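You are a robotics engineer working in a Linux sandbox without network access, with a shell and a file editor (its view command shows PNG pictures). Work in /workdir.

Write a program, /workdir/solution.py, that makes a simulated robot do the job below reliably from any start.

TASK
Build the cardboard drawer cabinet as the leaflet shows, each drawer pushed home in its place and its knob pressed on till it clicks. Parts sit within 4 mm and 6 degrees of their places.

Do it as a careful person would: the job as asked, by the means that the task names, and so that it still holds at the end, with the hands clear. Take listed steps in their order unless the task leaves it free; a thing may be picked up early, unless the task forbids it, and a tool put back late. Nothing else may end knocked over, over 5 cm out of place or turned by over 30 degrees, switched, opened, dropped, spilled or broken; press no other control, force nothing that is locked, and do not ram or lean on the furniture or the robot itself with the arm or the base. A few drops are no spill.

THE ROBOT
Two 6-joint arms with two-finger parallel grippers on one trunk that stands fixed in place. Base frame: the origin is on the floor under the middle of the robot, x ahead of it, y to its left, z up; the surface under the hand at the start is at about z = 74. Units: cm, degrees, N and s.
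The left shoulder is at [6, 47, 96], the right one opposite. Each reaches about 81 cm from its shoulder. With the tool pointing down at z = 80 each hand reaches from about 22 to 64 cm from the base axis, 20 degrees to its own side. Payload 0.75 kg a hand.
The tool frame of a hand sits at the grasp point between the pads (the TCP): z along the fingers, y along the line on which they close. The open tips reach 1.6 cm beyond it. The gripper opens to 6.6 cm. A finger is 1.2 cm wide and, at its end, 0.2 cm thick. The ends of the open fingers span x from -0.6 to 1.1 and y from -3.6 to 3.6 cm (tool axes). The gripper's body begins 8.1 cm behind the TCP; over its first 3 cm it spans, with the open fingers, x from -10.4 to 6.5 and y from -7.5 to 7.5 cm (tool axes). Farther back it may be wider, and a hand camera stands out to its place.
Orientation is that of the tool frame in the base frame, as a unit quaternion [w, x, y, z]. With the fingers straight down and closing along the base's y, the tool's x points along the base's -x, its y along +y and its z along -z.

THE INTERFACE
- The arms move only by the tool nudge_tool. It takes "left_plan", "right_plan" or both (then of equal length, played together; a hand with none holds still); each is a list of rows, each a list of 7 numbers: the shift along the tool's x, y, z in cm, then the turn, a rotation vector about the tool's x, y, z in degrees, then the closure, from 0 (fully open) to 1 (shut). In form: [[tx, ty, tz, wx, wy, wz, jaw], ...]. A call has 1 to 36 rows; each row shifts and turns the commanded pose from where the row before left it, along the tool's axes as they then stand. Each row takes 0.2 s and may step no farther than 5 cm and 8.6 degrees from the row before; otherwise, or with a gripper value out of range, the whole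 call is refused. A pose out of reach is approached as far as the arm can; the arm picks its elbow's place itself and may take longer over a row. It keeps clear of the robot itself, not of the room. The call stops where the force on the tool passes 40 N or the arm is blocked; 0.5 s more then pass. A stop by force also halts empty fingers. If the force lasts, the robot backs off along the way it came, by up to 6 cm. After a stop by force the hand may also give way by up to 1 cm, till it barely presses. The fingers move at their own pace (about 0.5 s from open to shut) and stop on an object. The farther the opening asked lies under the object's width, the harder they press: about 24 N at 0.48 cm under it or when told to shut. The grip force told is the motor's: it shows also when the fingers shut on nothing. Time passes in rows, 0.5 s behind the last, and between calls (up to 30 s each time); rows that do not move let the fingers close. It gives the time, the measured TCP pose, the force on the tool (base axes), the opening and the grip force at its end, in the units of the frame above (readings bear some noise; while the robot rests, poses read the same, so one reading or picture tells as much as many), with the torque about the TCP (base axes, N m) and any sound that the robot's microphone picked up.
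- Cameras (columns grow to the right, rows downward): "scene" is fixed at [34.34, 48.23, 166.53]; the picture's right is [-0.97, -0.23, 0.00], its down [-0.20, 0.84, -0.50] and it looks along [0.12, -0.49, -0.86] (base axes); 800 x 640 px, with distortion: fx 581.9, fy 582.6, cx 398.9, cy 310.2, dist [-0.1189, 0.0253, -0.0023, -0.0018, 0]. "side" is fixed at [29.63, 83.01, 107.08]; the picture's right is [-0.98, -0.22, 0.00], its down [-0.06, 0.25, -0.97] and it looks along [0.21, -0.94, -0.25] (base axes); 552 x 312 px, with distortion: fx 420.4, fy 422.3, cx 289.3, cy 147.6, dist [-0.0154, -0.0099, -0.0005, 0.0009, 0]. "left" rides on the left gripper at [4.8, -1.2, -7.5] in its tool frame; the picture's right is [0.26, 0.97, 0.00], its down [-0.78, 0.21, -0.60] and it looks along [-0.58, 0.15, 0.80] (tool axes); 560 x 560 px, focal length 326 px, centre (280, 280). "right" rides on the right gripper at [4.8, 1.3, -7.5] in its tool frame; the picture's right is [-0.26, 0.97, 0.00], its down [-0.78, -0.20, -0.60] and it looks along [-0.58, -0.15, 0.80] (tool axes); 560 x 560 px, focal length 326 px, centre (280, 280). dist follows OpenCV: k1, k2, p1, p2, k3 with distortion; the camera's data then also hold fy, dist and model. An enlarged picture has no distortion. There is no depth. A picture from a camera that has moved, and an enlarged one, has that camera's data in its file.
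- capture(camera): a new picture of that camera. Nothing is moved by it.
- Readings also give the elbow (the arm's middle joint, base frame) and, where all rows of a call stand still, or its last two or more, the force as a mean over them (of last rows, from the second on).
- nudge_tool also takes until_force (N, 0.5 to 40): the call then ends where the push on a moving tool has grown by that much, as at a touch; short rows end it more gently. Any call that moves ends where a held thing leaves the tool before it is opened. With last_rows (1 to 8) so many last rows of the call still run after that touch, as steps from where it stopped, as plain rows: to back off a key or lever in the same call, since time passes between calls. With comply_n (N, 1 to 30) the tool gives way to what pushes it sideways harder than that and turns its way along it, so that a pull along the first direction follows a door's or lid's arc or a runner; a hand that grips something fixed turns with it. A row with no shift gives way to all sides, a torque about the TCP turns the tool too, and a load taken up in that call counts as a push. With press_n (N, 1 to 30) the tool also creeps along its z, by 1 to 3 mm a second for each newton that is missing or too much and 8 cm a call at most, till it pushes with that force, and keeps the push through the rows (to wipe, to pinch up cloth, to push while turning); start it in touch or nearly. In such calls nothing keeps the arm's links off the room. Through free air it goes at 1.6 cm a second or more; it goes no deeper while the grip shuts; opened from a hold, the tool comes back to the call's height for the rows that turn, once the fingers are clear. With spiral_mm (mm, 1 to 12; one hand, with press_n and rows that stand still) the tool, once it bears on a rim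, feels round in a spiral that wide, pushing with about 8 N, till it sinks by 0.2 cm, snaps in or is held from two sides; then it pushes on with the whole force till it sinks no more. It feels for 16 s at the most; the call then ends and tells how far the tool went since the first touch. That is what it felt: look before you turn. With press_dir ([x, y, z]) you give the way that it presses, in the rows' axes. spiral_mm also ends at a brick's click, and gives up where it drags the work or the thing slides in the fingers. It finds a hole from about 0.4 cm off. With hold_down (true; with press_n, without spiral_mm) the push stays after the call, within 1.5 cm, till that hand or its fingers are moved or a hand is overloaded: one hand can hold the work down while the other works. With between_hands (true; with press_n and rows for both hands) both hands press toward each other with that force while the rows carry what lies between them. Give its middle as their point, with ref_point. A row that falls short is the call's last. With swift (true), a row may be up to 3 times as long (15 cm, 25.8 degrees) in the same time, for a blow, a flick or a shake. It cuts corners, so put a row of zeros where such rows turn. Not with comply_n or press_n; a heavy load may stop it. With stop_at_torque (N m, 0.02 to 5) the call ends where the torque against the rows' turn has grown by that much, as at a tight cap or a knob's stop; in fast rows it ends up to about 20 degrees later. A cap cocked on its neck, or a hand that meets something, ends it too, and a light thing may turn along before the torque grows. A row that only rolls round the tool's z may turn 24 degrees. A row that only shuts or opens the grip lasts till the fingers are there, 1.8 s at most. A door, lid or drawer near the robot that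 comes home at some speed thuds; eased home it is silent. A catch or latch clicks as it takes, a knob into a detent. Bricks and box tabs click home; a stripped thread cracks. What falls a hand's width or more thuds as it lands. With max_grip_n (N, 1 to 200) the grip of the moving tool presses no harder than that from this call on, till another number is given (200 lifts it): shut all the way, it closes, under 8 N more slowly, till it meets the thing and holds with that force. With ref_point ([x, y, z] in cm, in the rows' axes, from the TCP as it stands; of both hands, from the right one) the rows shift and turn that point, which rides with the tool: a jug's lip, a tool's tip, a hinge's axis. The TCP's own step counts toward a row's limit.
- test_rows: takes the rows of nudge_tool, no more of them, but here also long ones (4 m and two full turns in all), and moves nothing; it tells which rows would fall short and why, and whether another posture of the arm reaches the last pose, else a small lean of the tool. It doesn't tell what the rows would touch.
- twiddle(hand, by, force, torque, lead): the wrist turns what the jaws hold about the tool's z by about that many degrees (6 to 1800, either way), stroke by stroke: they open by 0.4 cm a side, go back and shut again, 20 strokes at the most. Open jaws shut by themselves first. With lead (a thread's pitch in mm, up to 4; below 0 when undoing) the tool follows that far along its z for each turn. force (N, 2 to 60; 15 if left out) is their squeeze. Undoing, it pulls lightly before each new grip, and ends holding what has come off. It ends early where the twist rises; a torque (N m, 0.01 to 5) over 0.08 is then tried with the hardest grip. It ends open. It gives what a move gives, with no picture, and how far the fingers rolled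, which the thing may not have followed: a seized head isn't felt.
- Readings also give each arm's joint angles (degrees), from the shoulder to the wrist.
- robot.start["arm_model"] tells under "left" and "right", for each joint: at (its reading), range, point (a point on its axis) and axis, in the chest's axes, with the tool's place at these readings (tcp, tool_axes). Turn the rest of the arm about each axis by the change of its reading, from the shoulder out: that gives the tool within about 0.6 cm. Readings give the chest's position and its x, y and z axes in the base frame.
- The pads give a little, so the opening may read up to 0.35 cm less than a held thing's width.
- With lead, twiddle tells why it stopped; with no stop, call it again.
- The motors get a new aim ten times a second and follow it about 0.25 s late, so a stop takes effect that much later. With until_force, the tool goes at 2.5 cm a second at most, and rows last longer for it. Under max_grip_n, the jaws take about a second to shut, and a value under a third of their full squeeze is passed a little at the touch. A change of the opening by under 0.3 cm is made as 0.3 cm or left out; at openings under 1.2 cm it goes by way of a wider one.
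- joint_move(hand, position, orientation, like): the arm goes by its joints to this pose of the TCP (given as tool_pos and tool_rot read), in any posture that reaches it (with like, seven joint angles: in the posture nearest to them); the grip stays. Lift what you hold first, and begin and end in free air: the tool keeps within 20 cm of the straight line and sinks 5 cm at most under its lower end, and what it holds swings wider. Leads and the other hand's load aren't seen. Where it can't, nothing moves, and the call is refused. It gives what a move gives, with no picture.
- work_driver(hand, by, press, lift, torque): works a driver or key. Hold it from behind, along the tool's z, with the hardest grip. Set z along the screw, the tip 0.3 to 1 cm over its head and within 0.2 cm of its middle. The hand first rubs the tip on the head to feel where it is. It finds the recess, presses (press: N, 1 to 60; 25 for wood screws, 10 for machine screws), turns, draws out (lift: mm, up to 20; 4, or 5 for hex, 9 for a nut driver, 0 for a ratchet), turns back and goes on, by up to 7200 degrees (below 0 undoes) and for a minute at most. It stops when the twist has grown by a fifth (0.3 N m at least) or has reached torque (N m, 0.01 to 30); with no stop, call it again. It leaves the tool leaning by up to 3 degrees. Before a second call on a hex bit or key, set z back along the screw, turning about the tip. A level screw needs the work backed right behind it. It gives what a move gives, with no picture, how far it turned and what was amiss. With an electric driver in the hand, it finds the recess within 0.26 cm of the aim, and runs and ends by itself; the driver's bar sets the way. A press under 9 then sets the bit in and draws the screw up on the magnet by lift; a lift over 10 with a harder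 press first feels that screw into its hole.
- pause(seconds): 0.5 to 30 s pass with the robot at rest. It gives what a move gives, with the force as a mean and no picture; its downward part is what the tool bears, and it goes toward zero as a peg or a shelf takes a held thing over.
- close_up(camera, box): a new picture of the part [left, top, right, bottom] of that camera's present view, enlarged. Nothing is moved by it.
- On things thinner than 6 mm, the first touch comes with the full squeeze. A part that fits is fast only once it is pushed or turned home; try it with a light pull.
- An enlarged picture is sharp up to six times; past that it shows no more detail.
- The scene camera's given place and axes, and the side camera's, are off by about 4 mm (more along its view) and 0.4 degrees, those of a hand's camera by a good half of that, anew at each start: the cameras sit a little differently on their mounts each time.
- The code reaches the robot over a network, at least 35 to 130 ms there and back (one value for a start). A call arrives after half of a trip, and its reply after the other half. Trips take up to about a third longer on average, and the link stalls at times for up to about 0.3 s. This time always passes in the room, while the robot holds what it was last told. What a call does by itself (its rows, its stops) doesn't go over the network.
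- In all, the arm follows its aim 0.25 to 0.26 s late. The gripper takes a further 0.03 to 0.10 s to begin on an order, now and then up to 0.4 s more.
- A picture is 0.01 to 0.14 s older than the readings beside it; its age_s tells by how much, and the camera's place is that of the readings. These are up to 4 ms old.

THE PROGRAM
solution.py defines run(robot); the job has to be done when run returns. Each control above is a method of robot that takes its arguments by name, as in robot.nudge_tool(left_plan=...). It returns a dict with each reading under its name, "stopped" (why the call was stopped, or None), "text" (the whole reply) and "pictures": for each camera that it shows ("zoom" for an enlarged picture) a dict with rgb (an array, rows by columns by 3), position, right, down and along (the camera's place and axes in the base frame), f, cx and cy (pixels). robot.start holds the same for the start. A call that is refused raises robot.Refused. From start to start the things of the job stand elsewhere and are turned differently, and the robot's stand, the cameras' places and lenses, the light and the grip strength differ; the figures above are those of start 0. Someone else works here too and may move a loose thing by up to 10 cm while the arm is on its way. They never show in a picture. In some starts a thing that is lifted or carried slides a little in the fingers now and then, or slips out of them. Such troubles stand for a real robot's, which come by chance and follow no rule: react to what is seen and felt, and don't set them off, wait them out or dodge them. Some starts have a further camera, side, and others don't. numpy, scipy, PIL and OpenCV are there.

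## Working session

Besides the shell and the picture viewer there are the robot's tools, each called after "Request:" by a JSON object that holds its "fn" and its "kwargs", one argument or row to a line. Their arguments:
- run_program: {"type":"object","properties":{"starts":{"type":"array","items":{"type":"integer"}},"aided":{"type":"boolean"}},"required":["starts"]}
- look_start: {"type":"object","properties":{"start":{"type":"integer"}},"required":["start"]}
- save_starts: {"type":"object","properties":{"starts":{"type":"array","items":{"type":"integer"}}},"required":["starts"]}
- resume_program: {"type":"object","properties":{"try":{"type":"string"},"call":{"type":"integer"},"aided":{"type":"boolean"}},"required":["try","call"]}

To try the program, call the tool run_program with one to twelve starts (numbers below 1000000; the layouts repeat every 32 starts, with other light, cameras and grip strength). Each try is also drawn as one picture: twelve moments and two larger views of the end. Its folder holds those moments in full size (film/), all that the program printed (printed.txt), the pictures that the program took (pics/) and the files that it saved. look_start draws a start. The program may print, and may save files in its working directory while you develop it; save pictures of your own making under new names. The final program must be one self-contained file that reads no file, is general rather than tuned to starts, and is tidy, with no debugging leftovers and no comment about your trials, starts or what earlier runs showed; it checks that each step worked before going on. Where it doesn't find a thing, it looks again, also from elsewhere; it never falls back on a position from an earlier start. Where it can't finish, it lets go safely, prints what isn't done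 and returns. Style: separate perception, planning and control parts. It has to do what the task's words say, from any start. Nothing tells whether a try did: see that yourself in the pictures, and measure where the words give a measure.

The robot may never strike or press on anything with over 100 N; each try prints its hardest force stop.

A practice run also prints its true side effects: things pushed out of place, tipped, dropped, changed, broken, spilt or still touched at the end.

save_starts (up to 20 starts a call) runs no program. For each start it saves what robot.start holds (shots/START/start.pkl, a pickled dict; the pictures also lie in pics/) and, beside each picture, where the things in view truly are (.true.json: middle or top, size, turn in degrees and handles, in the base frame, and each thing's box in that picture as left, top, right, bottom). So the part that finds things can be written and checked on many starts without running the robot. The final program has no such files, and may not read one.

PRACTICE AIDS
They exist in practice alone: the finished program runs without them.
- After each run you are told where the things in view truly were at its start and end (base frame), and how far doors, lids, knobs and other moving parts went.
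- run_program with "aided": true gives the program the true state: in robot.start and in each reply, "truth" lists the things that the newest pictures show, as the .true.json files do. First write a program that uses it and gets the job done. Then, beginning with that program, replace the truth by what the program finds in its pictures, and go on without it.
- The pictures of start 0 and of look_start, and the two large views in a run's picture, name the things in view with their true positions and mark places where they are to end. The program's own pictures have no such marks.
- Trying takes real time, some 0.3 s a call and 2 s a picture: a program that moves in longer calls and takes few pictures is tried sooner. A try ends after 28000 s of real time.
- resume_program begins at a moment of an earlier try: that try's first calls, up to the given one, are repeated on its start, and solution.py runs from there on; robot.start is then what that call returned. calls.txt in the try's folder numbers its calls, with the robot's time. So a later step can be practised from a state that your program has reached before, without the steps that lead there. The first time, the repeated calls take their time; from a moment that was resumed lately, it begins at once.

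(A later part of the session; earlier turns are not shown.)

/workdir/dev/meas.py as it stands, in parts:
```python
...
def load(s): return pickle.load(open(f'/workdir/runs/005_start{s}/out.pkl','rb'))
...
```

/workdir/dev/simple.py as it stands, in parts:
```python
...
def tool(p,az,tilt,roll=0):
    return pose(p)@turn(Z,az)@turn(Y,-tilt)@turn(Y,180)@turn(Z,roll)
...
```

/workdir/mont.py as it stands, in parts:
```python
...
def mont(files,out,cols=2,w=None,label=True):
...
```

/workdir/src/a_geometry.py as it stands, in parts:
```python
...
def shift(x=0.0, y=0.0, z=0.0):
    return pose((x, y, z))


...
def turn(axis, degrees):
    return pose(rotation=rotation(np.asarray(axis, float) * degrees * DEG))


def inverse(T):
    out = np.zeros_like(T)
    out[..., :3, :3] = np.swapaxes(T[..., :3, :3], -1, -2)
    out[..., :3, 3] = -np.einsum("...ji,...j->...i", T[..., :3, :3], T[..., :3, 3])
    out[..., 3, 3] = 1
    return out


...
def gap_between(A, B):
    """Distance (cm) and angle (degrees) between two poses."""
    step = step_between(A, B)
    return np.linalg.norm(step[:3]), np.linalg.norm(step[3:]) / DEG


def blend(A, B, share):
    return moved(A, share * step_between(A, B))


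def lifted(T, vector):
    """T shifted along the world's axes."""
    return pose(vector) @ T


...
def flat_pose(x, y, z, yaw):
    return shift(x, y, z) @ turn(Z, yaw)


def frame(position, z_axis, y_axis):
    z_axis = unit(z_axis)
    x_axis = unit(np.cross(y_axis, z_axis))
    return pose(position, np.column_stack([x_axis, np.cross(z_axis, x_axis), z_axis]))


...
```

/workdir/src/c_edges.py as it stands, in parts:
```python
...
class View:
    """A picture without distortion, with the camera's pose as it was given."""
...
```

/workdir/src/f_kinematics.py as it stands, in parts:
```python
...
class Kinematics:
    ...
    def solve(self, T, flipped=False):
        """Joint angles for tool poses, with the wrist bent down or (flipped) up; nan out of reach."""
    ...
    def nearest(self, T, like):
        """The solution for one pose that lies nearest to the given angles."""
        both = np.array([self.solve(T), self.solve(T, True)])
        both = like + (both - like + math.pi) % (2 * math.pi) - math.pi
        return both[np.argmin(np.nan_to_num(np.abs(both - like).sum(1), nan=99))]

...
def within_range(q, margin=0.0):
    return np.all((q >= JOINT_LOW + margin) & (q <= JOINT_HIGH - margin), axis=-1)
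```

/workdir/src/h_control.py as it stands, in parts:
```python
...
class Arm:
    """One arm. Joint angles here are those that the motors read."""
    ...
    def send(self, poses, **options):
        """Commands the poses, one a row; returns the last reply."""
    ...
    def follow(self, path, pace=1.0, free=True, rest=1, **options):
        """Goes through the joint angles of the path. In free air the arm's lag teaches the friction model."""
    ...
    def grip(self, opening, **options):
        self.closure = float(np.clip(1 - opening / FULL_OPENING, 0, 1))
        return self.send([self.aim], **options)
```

View /workdir/start0/pics/000_scene.png

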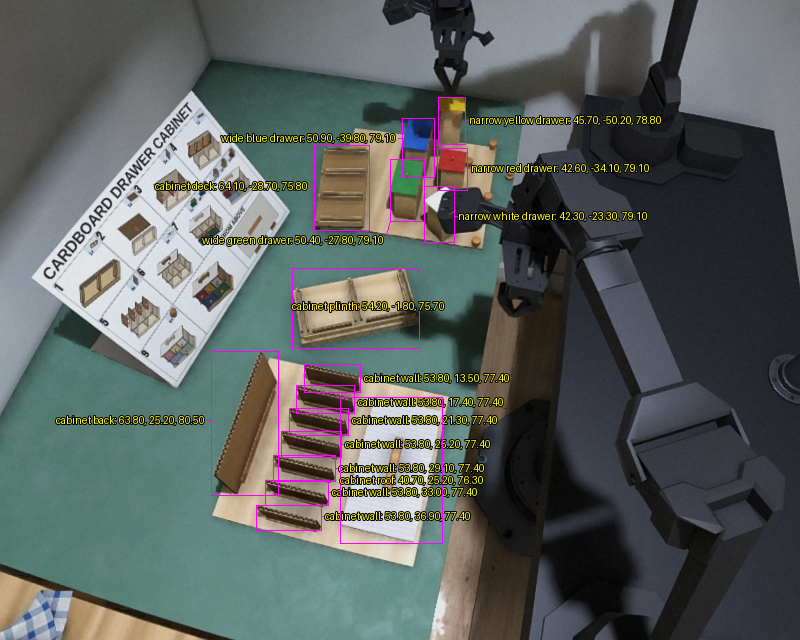

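```bash
cd /workdir && for f in p6 g_drawer g3 g4 gfit g_finger e6 l6; do echo "#### $f"; cat dev/$f.py; done; cat mont.py; cat solution.py
```

```text
#### p6
from l6 import *
def rail(inner,out,thick,z0,h,sh,flat):
    return [(inner,z0),(inner+out*thick,z0),(inner+out*thick,z0+h),(inner+out*(thick-flat),z0+h),(inner,z0+sh)]
def make(H,g,t,h,sh,fl,y0,y1,sy,sh2,sth,sw,st,by,bg,ih,ish,ix0,ix1,oh,osh,ox,ex,eh,esh,wx,W,D):
    S=[box((-W,W),(-D,D),(0,H),WOOD)]
    for x in (-wx,0,wx):
        for s in (-1,1): S.append(prism(rail(x+s*g,s,t,H,h,sh,fl),1,(y0,y1),WOOD))
        S.append(prism(rail(sy,-1,st,H,sth,sh2,fl),0,(x-sw,x+sw),WOOD))
    for s in (-1,1):
        S.append(prism(rail(by-bg,-1,t,H,ih,ish,fl),0,(s*ix0,s*ix1),WOOD))
        S.append(prism(rail(s*ex,s,st,H,eh,esh,fl),1,(by-sw,by+sw),WOOD))
    S.append(prism(rail(by+bg,1,t,H,oh,osh,fl),0,(-ox,ox),WOOD))
    return Shape(S)
P=dict(H=1.7,g=.345,t=.37,h=1.12,sh=.73,fl=.14,y0=-4.53,y1=3.63,sy=-5.03,sh2=.5,sth=.87,sw=.3,st=.37,by=4.5,bg=.34,ih=1.44,ish=1.05,ix0=1.3,ix1=8.3,oh=1.44,osh=1.05,ox=10,ex=10.0,eh=1.12,esh=.73,wx=9.6,W=10.6,D=5.65)
DARK=(38,38,40)
def fingers(w=3.3,g=.08):
    return Shape([loft([[(-.2-g,s*(w-g),1.55+g),(.8+g,s*(w-g),1.55+g),(.8+g,s*(w+.2),1.55+g),(-.2-g,s*(w+.2),1.55+g)],[(-2.1,s*(w-g),-8),(3.2,s*(w-g),-8),(3.2,s*(w+2.8),-8),(-2.1,s*(w+2.8),-8)]],DARK) for s in (-1,1)])
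FING=fingers()
def tr(o,n): return [t for t in o['truth'] if t['name']==n][0]
if __name__=='__main__':
    sh=make(**P); out=[]
    for s in (0,19,5,23):
        o=load6(s); t=tr(o,'cabinet plinth'); W=flat_pose(*t['centre'][:2],74,t['yaw'])
        for e in o['log']:
            if e['tag'][:4] not in('plin','play'): continue
            v=View(e['pic'],'right'); R=rpose(e['r'],'right'); T0=inverse(v.given)@W
            cov=np.diag(np.array([.6,.6,.6,.05,.05,.05])**2); A=step_map(inverse(R)@W); cov=A@cov@A.T
            t0=time.time(); bl=[(FING,inverse(v.given)@R),(TABLE,inverse(v.given)@shift(z=-1.5))]
            f=fit_shape(v,sh,T0,cov,bl)
            C=W@inverse(f.pose); H=C@inverse(v.given)@R; d=step_between(R,H)
            print(s,e['tag'],'%.2f %d %.2fs'%(f.support,f.count,time.time()-t0),d[:3].round(2),(d[3:]/DEG).round(1))
            out.append(dict(s=s,e=e,f=f,H=H,R=R,W=W,d=d))
    pickle.dump(out,open('p6.pkl','wb'))
#### g_drawer
from p6 import *
from meas import load
COL=dict(blue=(25,95,220),green=(45,165,80),red=(195,40,40),yellow=(235,200,30),white=(215,215,220))
def drawer(W,col,dw,Hh,pt,ov,z0,z1,D,wt,c,pr,pl,pz,tr_,tl):
    w=W/2+dw; b=w-ov
    S=[box((-w,w),(0,pt),(-Hh,Hh),col),prism([(-b,pt),(b,pt),(b,D-c),(b-c,D),(c-b,D),(-b,D-c)],2,(z0,z0+wt),BODY),prism([(-b,D-wt),(b,D-wt),(b-c,D),(c-b,D)],2,(z0,z1),BODY)]
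    for s in (-1,1): S.append(box((s*b,s*(b-wt)),(pt,D-wt),(z0+wt,z1),BODY))
    S.append(lathe([(pr,0),(pr,pl-tl),(tr_,pl)],KNOB,12).placed(shift(z=pz)@turn(X,90)))
    return Shape(S)
P=dict(dw=0,Hh=2.6,pt=.35,ov=.4,z0=-2.55,z1=1.7,D=8.35,wt=.25,c=.2,pr=.25,pl=.75,pz=0,tr_=.15,tl=.2)
def tpose(t): return flat_pose(*t['centre'],t['yaw'])@shift(z=4.55-.75)@turn(X,-90)
if __name__=='__main__':
  for name in ('narrow red','wide green','narrow white','wide blue'):
    W=5.5 if 'narrow' in name else 8.7; make=lambda **k: drawer(W,COL[name.split()[1]],**k); obs=[]
    for s in (0,1,6,7,12,26,35,46):
        o=load(s); t=tr(o,name+' drawer')
        if t['tilt']>0: continue
        for c in ('scene','side'):
            if c+'_drawers' not in o: continue
            v=View(o[c+'_drawers'],c); G=inverse(v.given)
            T=G@tpose(t); f=fit_shape(v,make(**P),T,np.diag(np.array([.7,.7,.7,.01,.015,.01])**2))
            if f.support<.3 or f.count<100: continue
            d=f.pose@inverse(T)
            bl=[(drawer(u['size'][0],COL[u['name'].split()[1]],**P),d@G@tpose(u)) for u in o['truth'] if 'drawer' in u['name'] and u is not t and u['tilt']<1]
            obs.append([v,f.pose,bl])
    Q=gfit(make,dict(P),list(P),obs,[.3,.3,.3,.01,.015,.01],its=8)
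    if name=='narrow red': mont([draw(o[0],[(make(**Q),o[1])],1,blockers=o[2]) for o in obs[-4:]],'/workdir/v/a.png',2,800)
#### g3
from p6 import *
from meas import load
def deck(W,D,pt,g,t,h,sh,fl,y0,y1,sy,sth,sh2,sw,st,x1,x2,uh,uy0,uy1):
    S=[box((-W,W),(-D,D),(0,pt),DECK)]
    for x in (-x2,-x1,x1,x2):
        for s in (-1,1): S.append(prism(rail(x+s*g,s,t,pt,h,sh,fl),1,(y0,y1),WOOD))
        S.append(prism(rail(sy,-1,st,pt,sth,sh2,fl),0,(x-sw,x+sw),WOOD))
    for x in (-x2,0,x2):
        for s in (-1,1): S.append(prism(rail(x+s*g,s,t,0,-uh,.38-uh,fl),1,(uy0,uy1),WOOD))
    return Shape(S)
P=dict(W=10.5,D=4.8,pt=.6,g=.335,t=.4,h=1.1,sh=.72,fl=.17,y0=-3.85,y1=4.3,sy=-4.35,sth=.85,sh2=.45,sw=.3,st=.39,x1=3.2,x2=9.6,uh=.7,uy0=-3.85,uy1=4.3)
obs=[]
for s in (0,1,6,7,12,26,35,46):
    o=load(s); t=tr(o,'cabinet deck')
    for c in ('scene','side'):
        if c+'_deck' not in o: continue
        v=View(o[c+'_deck'],c); G=inverse(v.given)
        f=fit_shape(v,deck(**P),G@flat_pose(*t['centre'],t['yaw'])@shift(z=-.5),np.diag(np.array([.7,.7,.7,.02,.02,.015])**2))
        if f.support>.3: obs.append([v,f.pose,[]])
n=len(obs)
for s in (0,19,5,23):
    o=load6(s); t=tr(o,'cabinet deck')
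    for e in o['log']:
        if e['tag']!='deck': continue
        v=View(e['pic'],'right'); G=inverse(v.given); R=rpose(e['r'],'right'); W=flat_pose(*t['centre'],t['yaw'])@shift(z=-.5)
        A=step_map(inverse(R)@W); bl=[(FING,G@R)]
        f=fit_shape(v,deck(**P),G@W,A@np.diag(np.array([.6,.6,.6,.04,.04,.05])**2)@A.T,bl)
        if f.support>.3: obs.append([v,f.pose,bl])
Q=gfit(deck,P,[k for k in P if k not in('x2',)],obs,[.2,.2,.2,.01,.01,.01],its=8)
mont([draw(o[0],[(deck(**Q),o[1])],1.4,blockers=o[2]) for o in obs[:n] if o[0].camera=='side'][:6],'/workdir/v/a.png',2,800)
ims=[]
for s in (0,1,6,7,12,26,35,46):
    o=load(s)
    if 'side_roof' in o: ims+=[np.ascontiguousarray((255*(o['side_roof']['rgb'][:,:,::-1]/255.)**.6).astype(np.uint8))]
mont(ims[:6],'/workdir/v/b.png',2,800)
#### g4
from p6 import *
from meas import load
def knob(sr,sh,hr,hh,cr,ch):
    return Shape([lathe([(sr,0),(sr,sh)],KNOB),lathe([(hr,sh),(hr,hh-ch),(hr-cr*.3,hh-ch*.3),(hr-cr,hh)],KNOB)])
P=dict(sr=.68,sh=.9,hr=.95,hh=2.0,cr=.3,ch=.3); obs=[]
for s,c,pts in [(35,'side',[(617,230),(558,265),(538,355)]),(12,'scene',[(686,338),(612,428),(453,568)]),(7,'scene',[(682,512)]),(46,'scene',[(742,108),(684,180),(516,286)])]:
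    o=load(s); v=View(o[c+'_drawers'],c); G=inverse(v.given)
    import g_drawer as gd
    t=tr(o,'narrow red drawer'); T=G@gd.tpose(t); f=fit_shape(v,gd.drawer(5.5,gd.COL['red'],**gd.P),T,np.diag(np.array([.7,.7,.7,.005,.005,.005])**2)); C=inverse(f.pose@inverse(T)@G)
    for p in pts:
        d=C[:3,:3]@v.rays(np.array(p)*v.size[0]/800); w=C[:3,3]+d*(75.6-C[2,3])/d[2]
        obs.append([v,inverse(C)@shift(w[0],w[1],74.6),[]])
Q=gfit(knob,P,list(P),obs,[.15,.15,.05,.005,.005,.005],its=8)
def crop(o,sh):
    im=draw(o[0],[(sh,o[1])],3); u=(o[0].project(apply(o[1],[0,0,1]))*3).astype(int); return im[max(u[1]-150,0):u[1]+150,max(u[0]-150,0):u[0]+150]
ims=[crop(o,knob(**Q)) for o in obs[:8]]
mont([cv2.resize(i,(300,300)) for i in ims],'/workdir/v/a.png',4,300)
def roof(W,D,pt,hl,hw,h0,h1,lx0,lx1,lw,uy0,uy1,by,bx,uh):
    S=[box((-W,W),(-D,D),(0,pt),ROOF),box((-hl,hl),(-hw,hw),(h0,h1),KNOB)]
    for s in (-1,1):
        S.append(box((s*lx0,s*lx1),(-lw,lw),(pt,h0),KNOB))
        S.append(prism(rail(by+s*.335,s,.4,0,-uh,.38-uh,.17),0,(-bx,bx),WOOD))
        for x in (-9.6,9.6): S.append(prism(rail(x+s*.335,s,.4,0,-uh,.38-uh,.17),1,(uy0,uy1),WOOD))
    return Shape(S)
P=dict(W=10.6,D=5.65,pt=.6,hl=4.2,hw=.7,h0=1.4,h1=2.7,lx0=2.6,lx1=3.6,lw=.5,uy0=-4.5,uy1=3.6,by=4.48,bx=9.9,uh=.7); obs=[]
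for s in (0,1,6,7,12,26,35,46):
    o=load(s); t=tr(o,'cabinet roof')
    for c in ('scene','side'):
        if c+'_roof' not in o: continue
        v=View(o[c+'_roof'],c); G=inverse(v.given)
        f=fit_shape(v,roof(**P),G@flat_pose(*t['centre'],t['yaw'])@shift(z=-1),np.diag(np.array([.7,.7,.7,.005,.005,.015])**2))
        if f.support>.3: obs.append([v,f.pose,[]])
Q=gfit(roof,P,[k for k in P if k not in('W',)],obs,[.2,.2,.2,.005,.005,.01],its=8,prior=.3)
mont([draw(o[0],[(roof(**Q),o[1])],2,.6) for o in obs if o[0].camera=='side'][1:3],'/workdir/v/b.png',1,1100)
mont(['/workdir/v/a.png',cv2.imread('/workdir/v/b.png')[:620]],'/workdir/v/a.png',1,1100,False)
#### gfit
"""fit geometry parameters over many views"""
import sys,pickle,time
sys.path.insert(0,'/workdir/src')
from c_edges import *
WOOD=(215,185,145); TEAL=(78,125,112); CARD=(170,118,60); DECK=(155,118,72); ROOF=(210,207,212); BODY=(205,165,110); KNOB=(205,135,75)
TABLE=Shape([box((20,110),(-65,65),(60,74),TEAL)])
def draw(view,items,scale=1,gamma=0.8,blockers=()):
    im=view.rgb[:,:,::-1]; im=(255*(im/255.)**gamma).astype(np.uint8)
    im=cv2.resize(im,None,fx=scale,fy=scale,interpolation=cv2.INTER_CUBIC)
    for k,(sh,T) in enumerate(items):
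        o=outline_of(view,sh,T,[b for j,b in enumerate(items) if j!=k]+list(blockers),count=2500,spacing=5/scale)
        for p in (o.pixels+.5)*scale-.5:
            cv2.circle(im,(int(p[0]*16),int(p[1]*16)),12,[(255,0,255),(0,255,255),(255,255,0),(0,0,255)][k%4],-1,cv2.LINE_AA,4)
    return im
def gfit(make,P,free,obs,sig,its=6,prior=0.15,verbose=True):
    """obs: list of [view,T,blockers]"""
    cov=np.diag(np.array(sig)**2); P0=dict(P)
    for it in range(its):
        sh=make(**P); alt=[make(**{**P,k:P[k]+1e-3}) for k in free]
        H=np.eye(len(free))/prior**2; g=np.array([P0[k]-P[k] for k in free])/prior**2; sup=[]
        for ob in obs:
            v,T=ob[:2]; bl=ob[2] if len(ob)>2 else ()
            if len(ob)<4: ob[2:]=[bl,T]
            f=fit_shape(v,sh,ob[3] if it<2 else T,cov if it<2 else cov*0.02,bl); T=ob[1]=f.pose; sup.append(round(f.support,2))
            o=outline_of(v,sh,T,bl,count=1500)
            if len(o.points)<20: continue
            pk=edge_peaks(v,o,[(sh,T),*bl],0,7,4); off,st=pk.offsets,pk.strengths
            wd=[2.5,2,1.5,1.2,1,.8,.8,.8][min(it,7)]
            lk=st*np.exp(-.5*(off/wd)**2); tot=lk.sum(1); w=tot/(tot+.15)/wd**2*0.3*pk.worth; r=(lk*off).sum(1)/(tot+1e-9)
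            G=np.column_stack([((a.ends[o.edge,0]*(1-o.share[:,None])+a.ends[o.edge,1]*o.share[:,None]-o.points)*o.slopes[:,:3]).sum(1)/1e-3 for a in alt])
            J=o.slopes; A=(J.T*w)@J+np.linalg.inv(cov); B=(G.T*w)@J; b=(J.T*w)@r+np.linalg.inv(cov)@step_between(T,ob[3])
            H+=(G.T*w)@G-B@np.linalg.solve(A,B.T); g+=(G.T*w)@r-B@np.linalg.solve(A,b)
        d=np.linalg.solve(H,g)
        for k,x in zip(free,d): P[k]+=x
    s=np.sqrt(np.diag(np.linalg.inv(H)))
    print('support',sup); print({k:'%.3f±%.3f'%(P[k],e) for k,e in zip(free,s)})
    return P
#### g_finger
from l6 import *
DARK=(38,38,40)
def make(w,zt,xt0,xt1,tt,xb0,xb1,tb,xo1,xo0,wb):
    S=[]
    for s in (-1,1):
        S.append(loft([[(xt0,s*w,zt),(xt1,s*w,zt),(xt1,s*(w+tt),zt),(xt0,s*(w+tt),zt)],[(xb0,s*(w+wb),-4.5),(xb1,s*(w+wb),-4.5),(xo1,s*(w+tb),-4.5),(xo0,s*(w+tb),-4.5)]],DARK))
    return Shape(S)
P=dict(w=3.35,zt=1.6,xt0=-.2,xt1=.8,tt=.2,xb0=-1.2,xb1=2.3,tb=1.6,xo1=2.3,xo0=-1.2,wb=0)
obs=[]
for s in range(32):
    st=pickle.load(open(f'/workdir/shots/{s}/start.pkl','rb'))
    for h in ('left','right'):
        v=View(st['pictures'][h],h); obs.append([v,inverse(v.given)@rpose(st,h),[]])
P=gfit(make,P,[k for k in P if k not in('xo0',)],obs,[.15,.15,.15,.004,.004,.004],its=8,prior=.4)
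D=np.array([step_between(o[3],o[1]) for o in obs]); print(D[0::2].mean(0).round(3),D[1::2].mean(0).round(3),D.std(0).round(3))
mont([draw(o[0],[(make(**P),o[1])],1.4,.5) for o in obs[:4]],'/workdir/v/a.png',2,700)
for k,h in enumerate(('left','right')):
    for nm,i in (('fit',1),('given',3)):
        A=np.array([step_between(CAM[h],inverse(o[i])) for o in obs[k::2]]); print(h,nm,A.mean(0).round(3),A.std(0).round(4))
print([round(o[0].f,1) for o in obs[:12]])
#### e6
from l6 import *
np.set_printoptions(linewidth=200,suppress=True)
out=pickle.load(open('p6.pkl','rb'))
def lever(K,q):
    T,P,A=K.chain(q)
    pts=[(P[0]+P[2])/2,(P[2]+P[3])/2,P[3]+(T[:3,3]-P[3])*.45]; m=[.8,.7,.85]; first=[1,2,5]
    return np.array([sum(m[k]*np.cross(pts[k]-P[j],-Z*9.81)@A[j]/100 for k in range(3) if j<=first[k]) for j in range(6)])
for s in (0,19,5,23):
    O=[x for x in out if x['s']==s and x['e']['tag'] in('plinth','play0+1')]; K=Kinematics('right',load6(s)['start'])
    for name,use in [('const',[]),('offs',['o']),('offs+flex',['o','f']),('offs+gain',['o','g']),('o+f+gain',['o','f','g']),('o+f+sin',['o','f','s']),('o+f+s2',['o','f','s2'])]:
        rows=[];b=[];Ws=[]
        for x in O:
            q=K.from_reading(x['e']['r']['right_joint angles']); J=K.jacobian(q); tau=lever(K,q)
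            B=step_map(inverse(x['R'])@x['W']); Wm=np.linalg.inv(B)
            cols=[(np.eye(6),[.15,.15,.15,.005,.005,.005 if use else .1]),(Wm[:,[0,1,2,5]],[.05,.05,.05,.006])]
            if 'o' in use: cols.append((J,[.02]*5+[.1]))
            if 'f' in use: cols.append(((J*tau)[:,1:5],[.005,.005,.02,.02]))
            if 'g' in use: cols.append((J*(q-[.8,.5,1.3,0,1,0]),[.02]*6))
            if 's' in use: cols.append((np.hstack([J*np.sin(q),J*np.cos(q)]),[.01]*12))
            if 's2' in use: cols.append((np.hstack([J*np.sin(2*q),J*np.cos(2*q)]),[.01]*12))
            rows.append(np.hstack([c for c,_ in cols])); sig=np.concatenate([p for _,p in cols]); b.append(x['d'])
            C=np.linalg.inv(B.T@x['f'].information@B)*1+np.diag([.04,.04,.04,.002,.002,.002])**2; Ws.append(np.linalg.inv(C))
        w=np.ones(len(O))
        for it in range(5):
            H=sum(k*A.T@W@A for k,A,W in zip(w,rows,Ws))+np.diag(1/sig**2); p=np.linalg.solve(H,sum(k*A.T@W@y for k,A,W,y in zip(w,rows,Ws,b)))
            r=np.array([y-A@p for A,y in zip(rows,b)]); chi=np.array([e@W@e for e,W in zip(r,Ws)]); w=1/(1+chi/12)
        print(s,name.ljust(10),'chi %.1f'%np.median(chi),(1.48*np.median(abs(r),0)*[1,1,1,57.3,57.3,57.3]).round(2),'mount',p[:3].round(2),(p[3:6]/DEG).round(1),(p[10:]/DEG).round(2) if len(p)<27 else '')
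#### l6
from gfit import *
from simple import *
sys.path.insert(0,'/workdir'); from mont import mont
def load6(s): return pickle.load(open(f'/workdir/runs/006_start{s}/out.pkl','rb'))
import sys,cv2,numpy as np
def mont(files,out,cols=2,w=None,label=True):
    ims=[cv2.imread(f) if isinstance(f,str) else f for f in files]
    w=w or ims[0].shape[1]
    ims=[cv2.resize(i,(w,int(i.shape[0]*w/i.shape[1])),interpolation=cv2.INTER_AREA if i.shape[1]>w else cv2.INTER_CUBIC) for i in ims]
    h=max(i.shape[0] for i in ims)
    rows=-(-len(ims)//cols)
    M=np.zeros((rows*h,cols*w,3),np.uint8)
    for k,i in enumerate(ims):
        if label and isinstance(files[k],str): cv2.putText(i,'/'.join(files[k].split('/')[-2:])[-34:],(3,14),0,0.45,(0,255,255),1)
        M[k//cols*h:k//cols*h+i.shape[0],k%cols*w:k%cols*w+w]=i
    cv2.imwrite(out,M)
if __name__=='__main__':
    mont(sys.argv[4:],sys.argv[1],int(sys.argv[2]),int(sys.argv[3]) or None)
import sys,pickle
sys.path.insert(0,'/workdir/dev'); sys.path.insert(0,'/workdir/src')
from h_control import *
from simple import tool
def run(robot):
    L,R=Arm(robot,'left'),Arm(robot,'right'); K=R.kinematics; log=[]
    L.follow([L.kinematics.solve(tool((30,40,105),-10,0))])
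    q0=K.solve(tool((38,-8,90),50,5)); R.follow([q0]); qc=R.command.copy()
    first=robot.start['truth'][0]['centre'][1]>-5
    for j,st in ((1,.15),(2,.12)) if first else ((0,.07),(3,.1),(4,.1)):
        for sg,n in ((1,14),(-1,22),(1,18)):
            for i in range(n):
                qc[j]+=sg*st*DEG; r=R.send([K.tool(qc)@turn(Z,2.0),K.tool(qc)]); log.append((j,r['time_s'],qc.copy(),R.q.copy(),R.force))
    pickle.dump(log,open('out.pkl','wb'))
```

```bash
cd /workdir && cat shots/0/pics/000_scene.true.json | head -c 3500; echo; ls shots/0/pics; tail -30 runs/010_start0/printed.txt; cat runs/010_start0/calls.txt | head -20
```

```text
{"time_s": 0.0, "things": [{"name": "cabinet plinth", "centre": [54.2, -1.8, 75.7], "size": [21.2, 11.3, 3.4], "yaw": 26.0, "tilt": 0, "foot_top_z": [74.0, 77.4], "box": [292, 268, 419, 348]}, {"name": "cabinet wall", "centre": [53.8, 36.9, 77.4], "size": [0.6, 9.0, 5.6], "yaw": -90.0, "tilt": 0, "foot_top_z": [74.6, 80.2], "box": [256, 505, 321, 530]}, {"name": "cabinet wall", "centre": [53.8, 33.0, 77.4], "size": [0.6, 9.0, 5.6], "yaw": -90.0, "tilt": 0, "foot_top_z": [74.6, 80.2], "box": [265, 480, 328, 505]}, {"name": "cabinet wall", "centre": [53.8, 29.1, 77.4], "size": [0.6, 9.0, 5.6], "yaw": -90.0, "tilt": 0, "foot_top_z": [74.6, 80.2], "box": [273, 455, 335, 481]}, {"name": "cabinet wall", "centre": [53.8, 25.2, 77.4], "size": [0.6, 9.0, 5.6], "yaw": -90.0, "tilt": 0, "foot_top_z": [74.6, 80.2], "box": [281, 431, 341, 457]}, {"name": "cabinet wall", "centre": [53.8, 21.3, 77.4], "size": [0.6, 9.0, 5.6], "yaw": -90.0, "tilt": 0, "foot_top_z": [74.6, 80.2], "box": [289, 408, 348, 435]}, {"name": "cabinet wall", "centre": [53.8, 17.4, 77.4], "size": [0.6, 9.0, 5.6], "yaw": -90.0, "tilt": 0, "foot_top_z": [74.6, 80.2], "box": [296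, 385, 354, 413]}, {"name": "cabinet wall", "centre": [53.8, 13.5, 77.4], "size": [0.6, 9.0, 5.6], "yaw": -90.0, "tilt": 0, "foot_top_z": [74.6, 80.2], "box": [304, 364, 360, 392]}, {"name": "cabinet back", "centre": [63.8, 25.2, 80.5], "size": [19.8, 0.6, 11.8], "yaw": -90.0, "tilt": 0, "foot_top_z": [74.6, 86.4], "box": [211, 351, 278, 495]}, {"name": "cabinet deck", "centre": [64.1, -28.7, 75.8], "size": [21.0, 9.6, 2.4], "yaw": 102.0, "tilt": 0, "foot_top_z": [74.6, 77.0], "box": [314, 145, 369, 230]}, {"name": "cabinet roof", "centre": [40.7, 25.2, 76.3], "size": [21.2, 11.3, 3.4], "yaw": -90.0, "tilt": 0, "foot_top_z": [74.6, 78.0], "box": [340, 397, 442, 543]}, {"name": "wide blue drawer", "centre": [50.9, -39.8, 79.1], "size": [8.7, 5.2, 9.1], "yaw": -88.0, "tilt": 0, "foot_top_z": [74.6, 83.7], "box": [402, 118, 434, 177]}, {"name": "wide green drawer", "centre": [50.4, -27.8, 79.1], "size": [8.7, 5.2, 9.1], "yaw": -88.0, "tilt": 0, "foot_top_z": [74.6, 83.7], "box": [390, 159, 424, 221]}, {"name": "narrow red drawer", "centre": [42.6, -34.1, 79.1], "size": [5.5, 5.2, 9.1], "yaw": -88.0, "tilt": 0, "foot_top_z": [74.6, 83.7], "box": [437, 148, 467, 190]}, {"name": "narrow yellow drawer", "centre": [45.7, -50.2, 78.8], "size": [5.5, 5.2, 9.1], "yaw": -170.0, "tilt": 10, "foot_top_z": [73.8, 83.8], "box": [438, 97, 465, 144]}, {"name": "narrow white drawer", "centre": [42.3, -23.3, 79.1], "size": [5.5, 5.2, 9.1], "yaw": -127.0, "tilt": 0, "foot_top_z": [74.6, 83.7], "box": [424, 186, 454, 242]}]}
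000_left.json
000_left.png
000_left.true.json
000_right.json
000_right.png
000_right.true.json
000_scene.json
000_scene.png
000_scene.true.json
000_side.json
000_side.png
000_side.true.json
1 3.0 s nudge_tool
2 5.7 s nudge_tool
3 6.7 s nudge_tool
4 7.7 s nudge_tool
5 8.6 s nudge_tool
6 9.7 s nudge_tool
7 10.7 s nudge_tool
8 11.6 s nudge_tool
9 12.6 s nudge_tool
10 13.5 s nudge_tool
11 14.5 s nudge_tool
12 15.5 s nudge_tool
13 16.5 s nudge_tool
14 17.5 s nudge_tool
15 18.4 s nudge_tool
16 19.4 s nudge_tool
17 20.4 s nudge_tool
18 21.3 s nudge_tool
19 22.3 s nudge_tool
20 23.2 s nudge_tool
```

```bash
cd /workdir && cat > solution.py <<'EOF'
import sys,pickle
sys.path.insert(0,'/workdir/dev'); sys.path.insert(0,'/workdir/src')
from h_control import *
from simple import tool
def line(A,T,**kw):
    K=A.kinematics; S=K.tool(A.q); q=A.q; path=[]
    d,a=gap_between(S,T); n=int(max(d/1,a/3))+1
    for i in range(n):
        q=K.nearest(blend(S,T,(i+1)/n),q); path.append(q)
    return A.follow(path,**kw)
def run(robot):
    L,R=Arm(robot,'left'),Arm(robot,'right'); K=R.kinematics
    L.follow([L.kinematics.solve(tool((30,40,105),-10,0))])
    t=[t for t in robot.start['truth'] if t['name']=='cabinet plinth'][0]
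    W=flat_pose(*t['centre'][:2],74,t['yaw']); print(t)
    best=None
    for flip in (0,180):
        for tilt in range(-40,41,5):
            G=turn(X,tilt)@frame((0,0,0),-Z,X)@turn(Z,flip); G=shift(0,0,2.15)@G@shift(z=-1.6)
            S=flat_pose(41,-7.5,74,230+90)
            qs=[K.solve(lifted(P@G,(0,0,h))) for P in (W,S) for h in (0,6)]
            if all(within_range(q,3*DEG) for q in qs):
                c=abs(tilt)+0.05*abs(qs[0][5]-qs[2][5])/DEG+0.05*abs(qs[0][5])/DEG
                if best is None or c<best[0]: best=(c,G,tilt,flip)
    _,G,tilt,flip=best; print(tilt,flip)
    R.grip(4.5)
    R.follow([K.solve(lifted(W@G,(0,0,6)))]); line(R,lifted(W@G,(0,0,1.5)))
    r=line(R,lifted(W@G,(0,0,-1.5)),free=False,until_force=8); print(r['text'][:600])
    line(R,lifted(R.read,(0,0,.1)),free=False)
    r=R.grip(0); print('grip',R.opening,r['right_grip_force'])
    r=robot.pause(seconds=1); print('f0',r['right_ft_force'],r['right_tool_pos'])
    S0=R.read
    r=line(R,lifted(S0,(0,0,4)),pace=.3,free=False); print(r['stopped'],r['right_ft_force'],r['right_tool_pos'],R.opening)
    r=robot.capture(camera='scene'); print([t for t in r['truth'] if t['name']=='cabinet plinth'])
    robot.capture(camera='side')
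    r=robot.pause(seconds=1); print('f1',r['right_ft_force'],r['right_tool_pos'],r['right_ft_torque'])
    G2=inverse(W)@S0
    r=R.follow([K.solve(lifted(S@G2,(0,0,4)))],pace=.4); print(r['stopped'],r['right_ft_force'],R.opening)
    r=robot.capture(camera='scene'); print([t for t in r['truth'] if t['name']=='cabinet plinth'])
    r=line(R,lifted(S@G2,(0,0,-.3)),pace=.2,free=False); print(r['stopped'],r['right_ft_force'],r['right_tool_pos'])
    R.grip(4.5); line(R,lifted(S@G2,(0,0,8)))
    r=robot.capture(camera='scene'); print([t for t in r['truth'] if t['name']=='cabinet plinth'])
    # push test from the front
    R.grip(0)
    P=S@shift(0,-7.5,1.0)@turn(X,45)@frame((0,0,0),-Z,X)@shift(z=-1.6)
    if abs(K.solve(P)[5])>1.6: P=P@turn(Z,180)
    R.follow([K.solve(lifted(P,(0,0,8)))]); line(R,P,pace=.4)
    aim=R.aim
    for k in range(14):
        r=R.send([lifted(aim,S[:3,1]*.4*(k+1))]*3); c=robot.close_up(camera='scene',box=[200,150,600,470]) if k%2 else None
        print(k,round(R.force@S[:3,1],1),round((R.read[:3,3]-P[:3,3])@S[:3,1],2),r['stopped'],c and [(t['centre'],t['yaw']) for t in c['truth'] if t['name']=='cabinet plinth'])
        if r['stopped']: break
    line(R,P); line(R,lifted(P,(0,0,10)))
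EOF
```

```text
(no output)
```

Request:
{"fn": "run_program", "kwargs": {
  "starts": [0,19],
  "aided": true
}}

```text
start 0: the program crashed; ended at 3 s after 1 calls; force stops 0; side effects: none; picture: runs/011_start0/film.png
truly, at the start (base frame, cm): cabinet plinth middle [54.2, -1.8, 75.7], turned 26.0 degrees; cabinet wall middle [53.8, 36.9, 77.4], turned -90.0 degrees; cabinet wall middle [53.8, 33.0, 77.4], turned -90.0 degrees; cabinet wall middle [53.8, 29.1, 77.4], turned -90.0 degrees; cabinet wall middle [53.8, 25.2, 77.4], turned -90.0 degrees; cabinet wall middle [53.8, 21.3, 77.4], turned -90.0 degrees; cabinet wall middle [53.8, 17.4, 77.4], turned -90.0 degrees; cabinet wall middle [53.8, 13.5, 77.4], turned -90.0 degrees; cabinet back middle [63.8, 25.2, 80.5], turned -90.0 degrees; cabinet deck middle [64.1, -28.7, 75.8], turned 102.0 degrees; cabinet roof middle [40.7, 25.2, 76.3], turned -90.0 degrees; wide blue drawer middle [50.9, -39.8, 79.1], turned -88.0 degrees; wide green drawer middle [50.4, -27.8, 79.1], turned -88.0 degrees; narrow red drawer middle [42.6, -34.1, 79.1], turned -88.0 degrees; narrow yellow drawer middle [45.7, -50.2, 78.8], turned -170.0 degrees; narrow white drawer middle [42.3, -23.3, 79.1], turned -127.0 degrees
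truly, at the end (base frame, cm): cabinet plinth middle [54.2, -1.8, 75.7], turned 26.0 degrees; cabinet wall middle [53.8, 36.9, 77.4], turned -90.0 degrees; cabinet wall middle [53.8, 33.0, 77.4], turned -90.0 degrees; cabinet wall middle [53.8, 29.1, 77.4], turned -90.0 degrees; cabinet wall middle [53.8, 25.2, 77.4], turned -90.0 degrees; cabinet wall middle [53.8, 21.3, 77.4], turned -90.0 degrees; cabinet wall middle [53.8, 17.4, 77.4], turned -90.0 degrees; cabinet wall middle [53.8, 13.5, 77.4], turned -90.0 degrees; cabinet back middle [63.8, 25.2, 80.5], turned -90.0 degrees; cabinet deck middle [64.1, -28.7, 75.8], turned 102.0 degrees; cabinet roof middle [40.7, 25.2, 76.3], turned -90.0 degrees; wide blue drawer middle [50.9, -39.8, 79.1], turned -88.0 degrees; wide green drawer middle [50.4, -27.8, 79.1], turned -88.0 degrees; narrow red drawer middle [42.6, -34.1, 79.1], turned -88.0 degrees; narrow yellow drawer middle [45.7, -50.2, 78.8], turned -170.0 degrees; narrow white drawer middle [42.3, -23.3, 79.1], turned -127.0 degrees
{'name': 'cabinet plinth', 'centre': [54.2, -1.8, 75.7], 'size': [21.2, 11.3, 3.4], 'yaw': 26.0, 'tilt': 0, 'foot_top_z': [74.0, 77.4]}
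Traceback (most recent call last):
  File "solution.py", line 25, in run
    _,G,tilt,flip=best; print(tilt,flip)
    ^^^^^^^^^^^^^
TypeError: cannot unpack non-iterable NoneType object

start 19: the program ran to its end; ended at 65 s after 45 calls; force stops 0; side effects: none; picture: runs/011_start19/film.png
truly, at the start (base frame, cm): cabinet plinth middle [51.9, -13.7, 75.7], turned -147.0 degrees; cabinet wall middle [47.1, 31.1, 77.4], turned -92.0 degrees; cabinet wall middle [47.0, 27.3, 77.4], turned -92.0 degrees; cabinet wall middle [46.8, 23.4, 77.4], turned -92.0 degrees; cabinet wall middle [46.6, 19.5, 77.4], turned -92.0 degrees; cabinet wall middle [46.5, 15.6, 77.4], turned -92.0 degrees; cabinet wall middle [46.3, 11.7, 77.4], turned -92.0 degrees; cabinet wall middle [46.1, 7.8, 77.4], turned -92.0 degrees; cabinet back middle [56.6, 19.0, 80.5], turned -92.0 degrees; cabinet deck middle [59.6, -45.2, 75.8], turned -63.0 degrees; cabinet roof middle [33.4, 18.6, 76.3], turned -89.0 degrees; wide blue drawer middle [46.3, -47.1, 79.1], turned -90.0 degrees; wide green drawer middle [46.4, -35.1, 79.1], turned -90.0 degrees; narrow red drawer middle [38.3, -41.1, 79.1], turned -90.0 degrees; narrow yellow drawer middle [38.3, -54.8, 79.1], turned -160.0 degrees; narrow white drawer middle [38.4, -31.9, 79.1], turned -90.0 degrees
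truly, at the end (base frame, cm): cabinet plinth middle [43.9, -4.8, 75.7], turned -36.0 degrees; cabinet wall middle [47.2, 31.3, 77.4], turned -93.0 degrees; cabinet wall middle [47.0, 27.4, 77.4], turned -93.0 degrees; cabinet wall middle [46.9, 23.5, 77.4], turned -93.0 degrees; cabinet wall middle [46.7, 19.7, 77.4], turned -93.0 degrees; cabinet wall middle [46.5, 15.8, 77.4], turned -93.0 degrees; cabinet wall middle [46.3, 11.9, 77.4], turned -93.0 degrees; cabinet wall middle [46.1, 8.0, 77.4], turned -93.0 degrees; cabinet back middle [56.7, 19.2, 80.5], turned -93.0 degrees; cabinet deck middle [59.6, -45.2, 75.8], turned -63.0 degrees; cabinet roof middle [33.5, 18.9, 76.3], turned -90.0 degrees; wide blue drawer middle [46.3, -47.1, 79.1], turned -90.0 degrees; wide green drawer middle [46.4, -35.1, 79.1], turned -90.0 degrees; narrow red drawer middle [38.3, -41.1, 79.1], turned -90.0 degrees; narrow yellow drawer middle [38.3, -54.8, 79.1], turned -160.0 degrees; narrow white drawer middle [38.4, -31.9, 79.1], turned -90.0 degrees
{'name': 'cabinet plinth', 'centre': [51.9, -13.7, 75.7], 'size': [21.2, 11.3, 3.4], 'yaw': -147.0, 'tilt': 0, 'foot_top_z': [74.0, 77.4]}
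0 180
time_s: 10.4
left_tool_pos: [29.78, 40.08, 104.95]
left_tool_rot: [0.006, 0.085, 0.996, -0.01]
left_ft_force: [-0.7, -0.6, -0.3]
left_ft_torque: [0.0, -0.12, 0.0]
left_opening: 6.6
left_grip_force: 0.1
left_joint angles: [15.4, -21.6, 0.0, 113.8, 1.1, 87.0, 5.4]
left_elbow: [0.69, 48.5, 126.1]
right_tool_pos: [51.9, -13.69, 77.59]
right_tool_rot: [-0.001, 0.473, 0.881, 0.0]
right_ft_force: [-1.5, -1.4, 3.0]
right_ft_torque: [-0.01, 0.04, 0.04]
right_opening: 4.55
right_grip_force: 1.5
right_joint angles: [35.9, 56.8, 0.0, 52.4, 0.2, 70.8, 92.3]
right_elbow: [29.0, -30.42, 107.39]
right joints 
grip 1.45 33.3
f0 [4.5, 3.2, -0.8] [51.88, -13.73, 77.7]
None [0.8, 0.4, -6.8] [51.46, -14.0, 80.69] 1.45
[{'name': 'cabinet plinth', 'centre': [51.6, -14.0, 78.7], 'size': [21.2, 11.3, 3.4], 'yaw': -148.0, 'tilt': 1, 'foot_top_z': [76.9, 80.6]}]
f1 [1.2, 1.7, -7.0] [51.51, -14.0, 80.79] [0.16, -0.11, 0.04]
None [4.3, 5.0, -6.4] 1.45
[{'name': 'cabinet plinth', 'centre': [40.9, -7.3, 79.0], 'size': [21.2, 11.3, 3.4], 'yaw': -40.0, 'tilt': 2, 'foot_top_z': [76.9, 81.1]}]
None [-4.9, -5.7, -1.2] [41.11, -7.44, 77.93]
[{'name': 'cabinet plinth', 'centre': [41.2, -7.0, 75.7], 'size': [21.2, 11.3, 3.4], 'yaw': -40.0, 'tilt': 0, 'foot_top_z': [74.0, 77.4]}]
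0 -3.4 0.39 None None
1 -4.9 0.76 None [([41.2, -7.0, 75.7], -40.0)]
2 -4.0 1.13 None None
3 -4.5 1.6 None [([41.2, -7.0, 75.7], -40.0)]
4 -4.0 1.93 None None
5 -7.3 2.15 None [([41.3, -6.9, 75.7], -41.0)]
6 -6.1 2.55 None None
7 -6.4 2.94 None [([41.8, -6.3, 75.7], -41.0)]
8 -6.8 3.34 None None
9 -5.8 3.81 None [([42.3, -5.7, 75.7], -42.0)]
10 -6.0 4.15 None None
11 -7.8 4.47 None [([43.0, -5.3, 75.7], -40.0)]
12 -8.4 4.86 None None
13 -7.6 5.28 None [([43.9, -4.8, 75.7], -36.0)]
```

```bash
cd /workdir/dev && cat > a7.py <<'EOF'
from l6 import *
o=pickle.load(open('/workdir/runs/007_start0/out.pkl','rb'))
print([(e['tag'],e['cam'],e['pic']['rgb'].shape) for e in o])
ims=[]
for e in o:
    if e['tag']=='body' and e['cam'] in('left','side'):
        v=View(e['pic'],e['cam']); im=np.ascontiguousarray((255*(v.rgb[:,:,::-1]/255.)**.5).astype(np.uint8))
        ims.append(im)
mont(ims[:12],'/workdir/v/a.png',4,450)
EOF
python a7.py
```

```text
[('open', 'right', (560, 560, 3)), ('open', 'right', (560, 560, 3)), ('open', 'right', (560, 560, 3)), ('open', 'right', (560, 560, 3)), ('open', 'right', (560, 560, 3)), ('body', 'left', (560, 560, 3)), ('body', 'scene', (640, 800, 3)), ('body', 'side', (315, 552, 3)), ('body', 'left', (560, 560, 3)), ('body', 'scene', (640, 800, 3)), ('body', 'side', (315, 552, 3)), ('body', 'left', (560, 560, 3)), ('body', 'scene', (640, 800, 3)), ('body', 'side', (315, 552, 3)), ('body', 'left', (560, 560, 3)), ('body', 'scene', (640, 800, 3)), ('body', 'side', (315, 552, 3)), ('body', 'left', (560, 560, 3)), ('body', 'scene', (640, 800, 3)), ('body', 'side', (315, 552, 3)), ('body', 'left', (560, 560, 3)), ('body', 'scene', (640, 800, 3)), ('body', 'side', (315, 552, 3))]
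```

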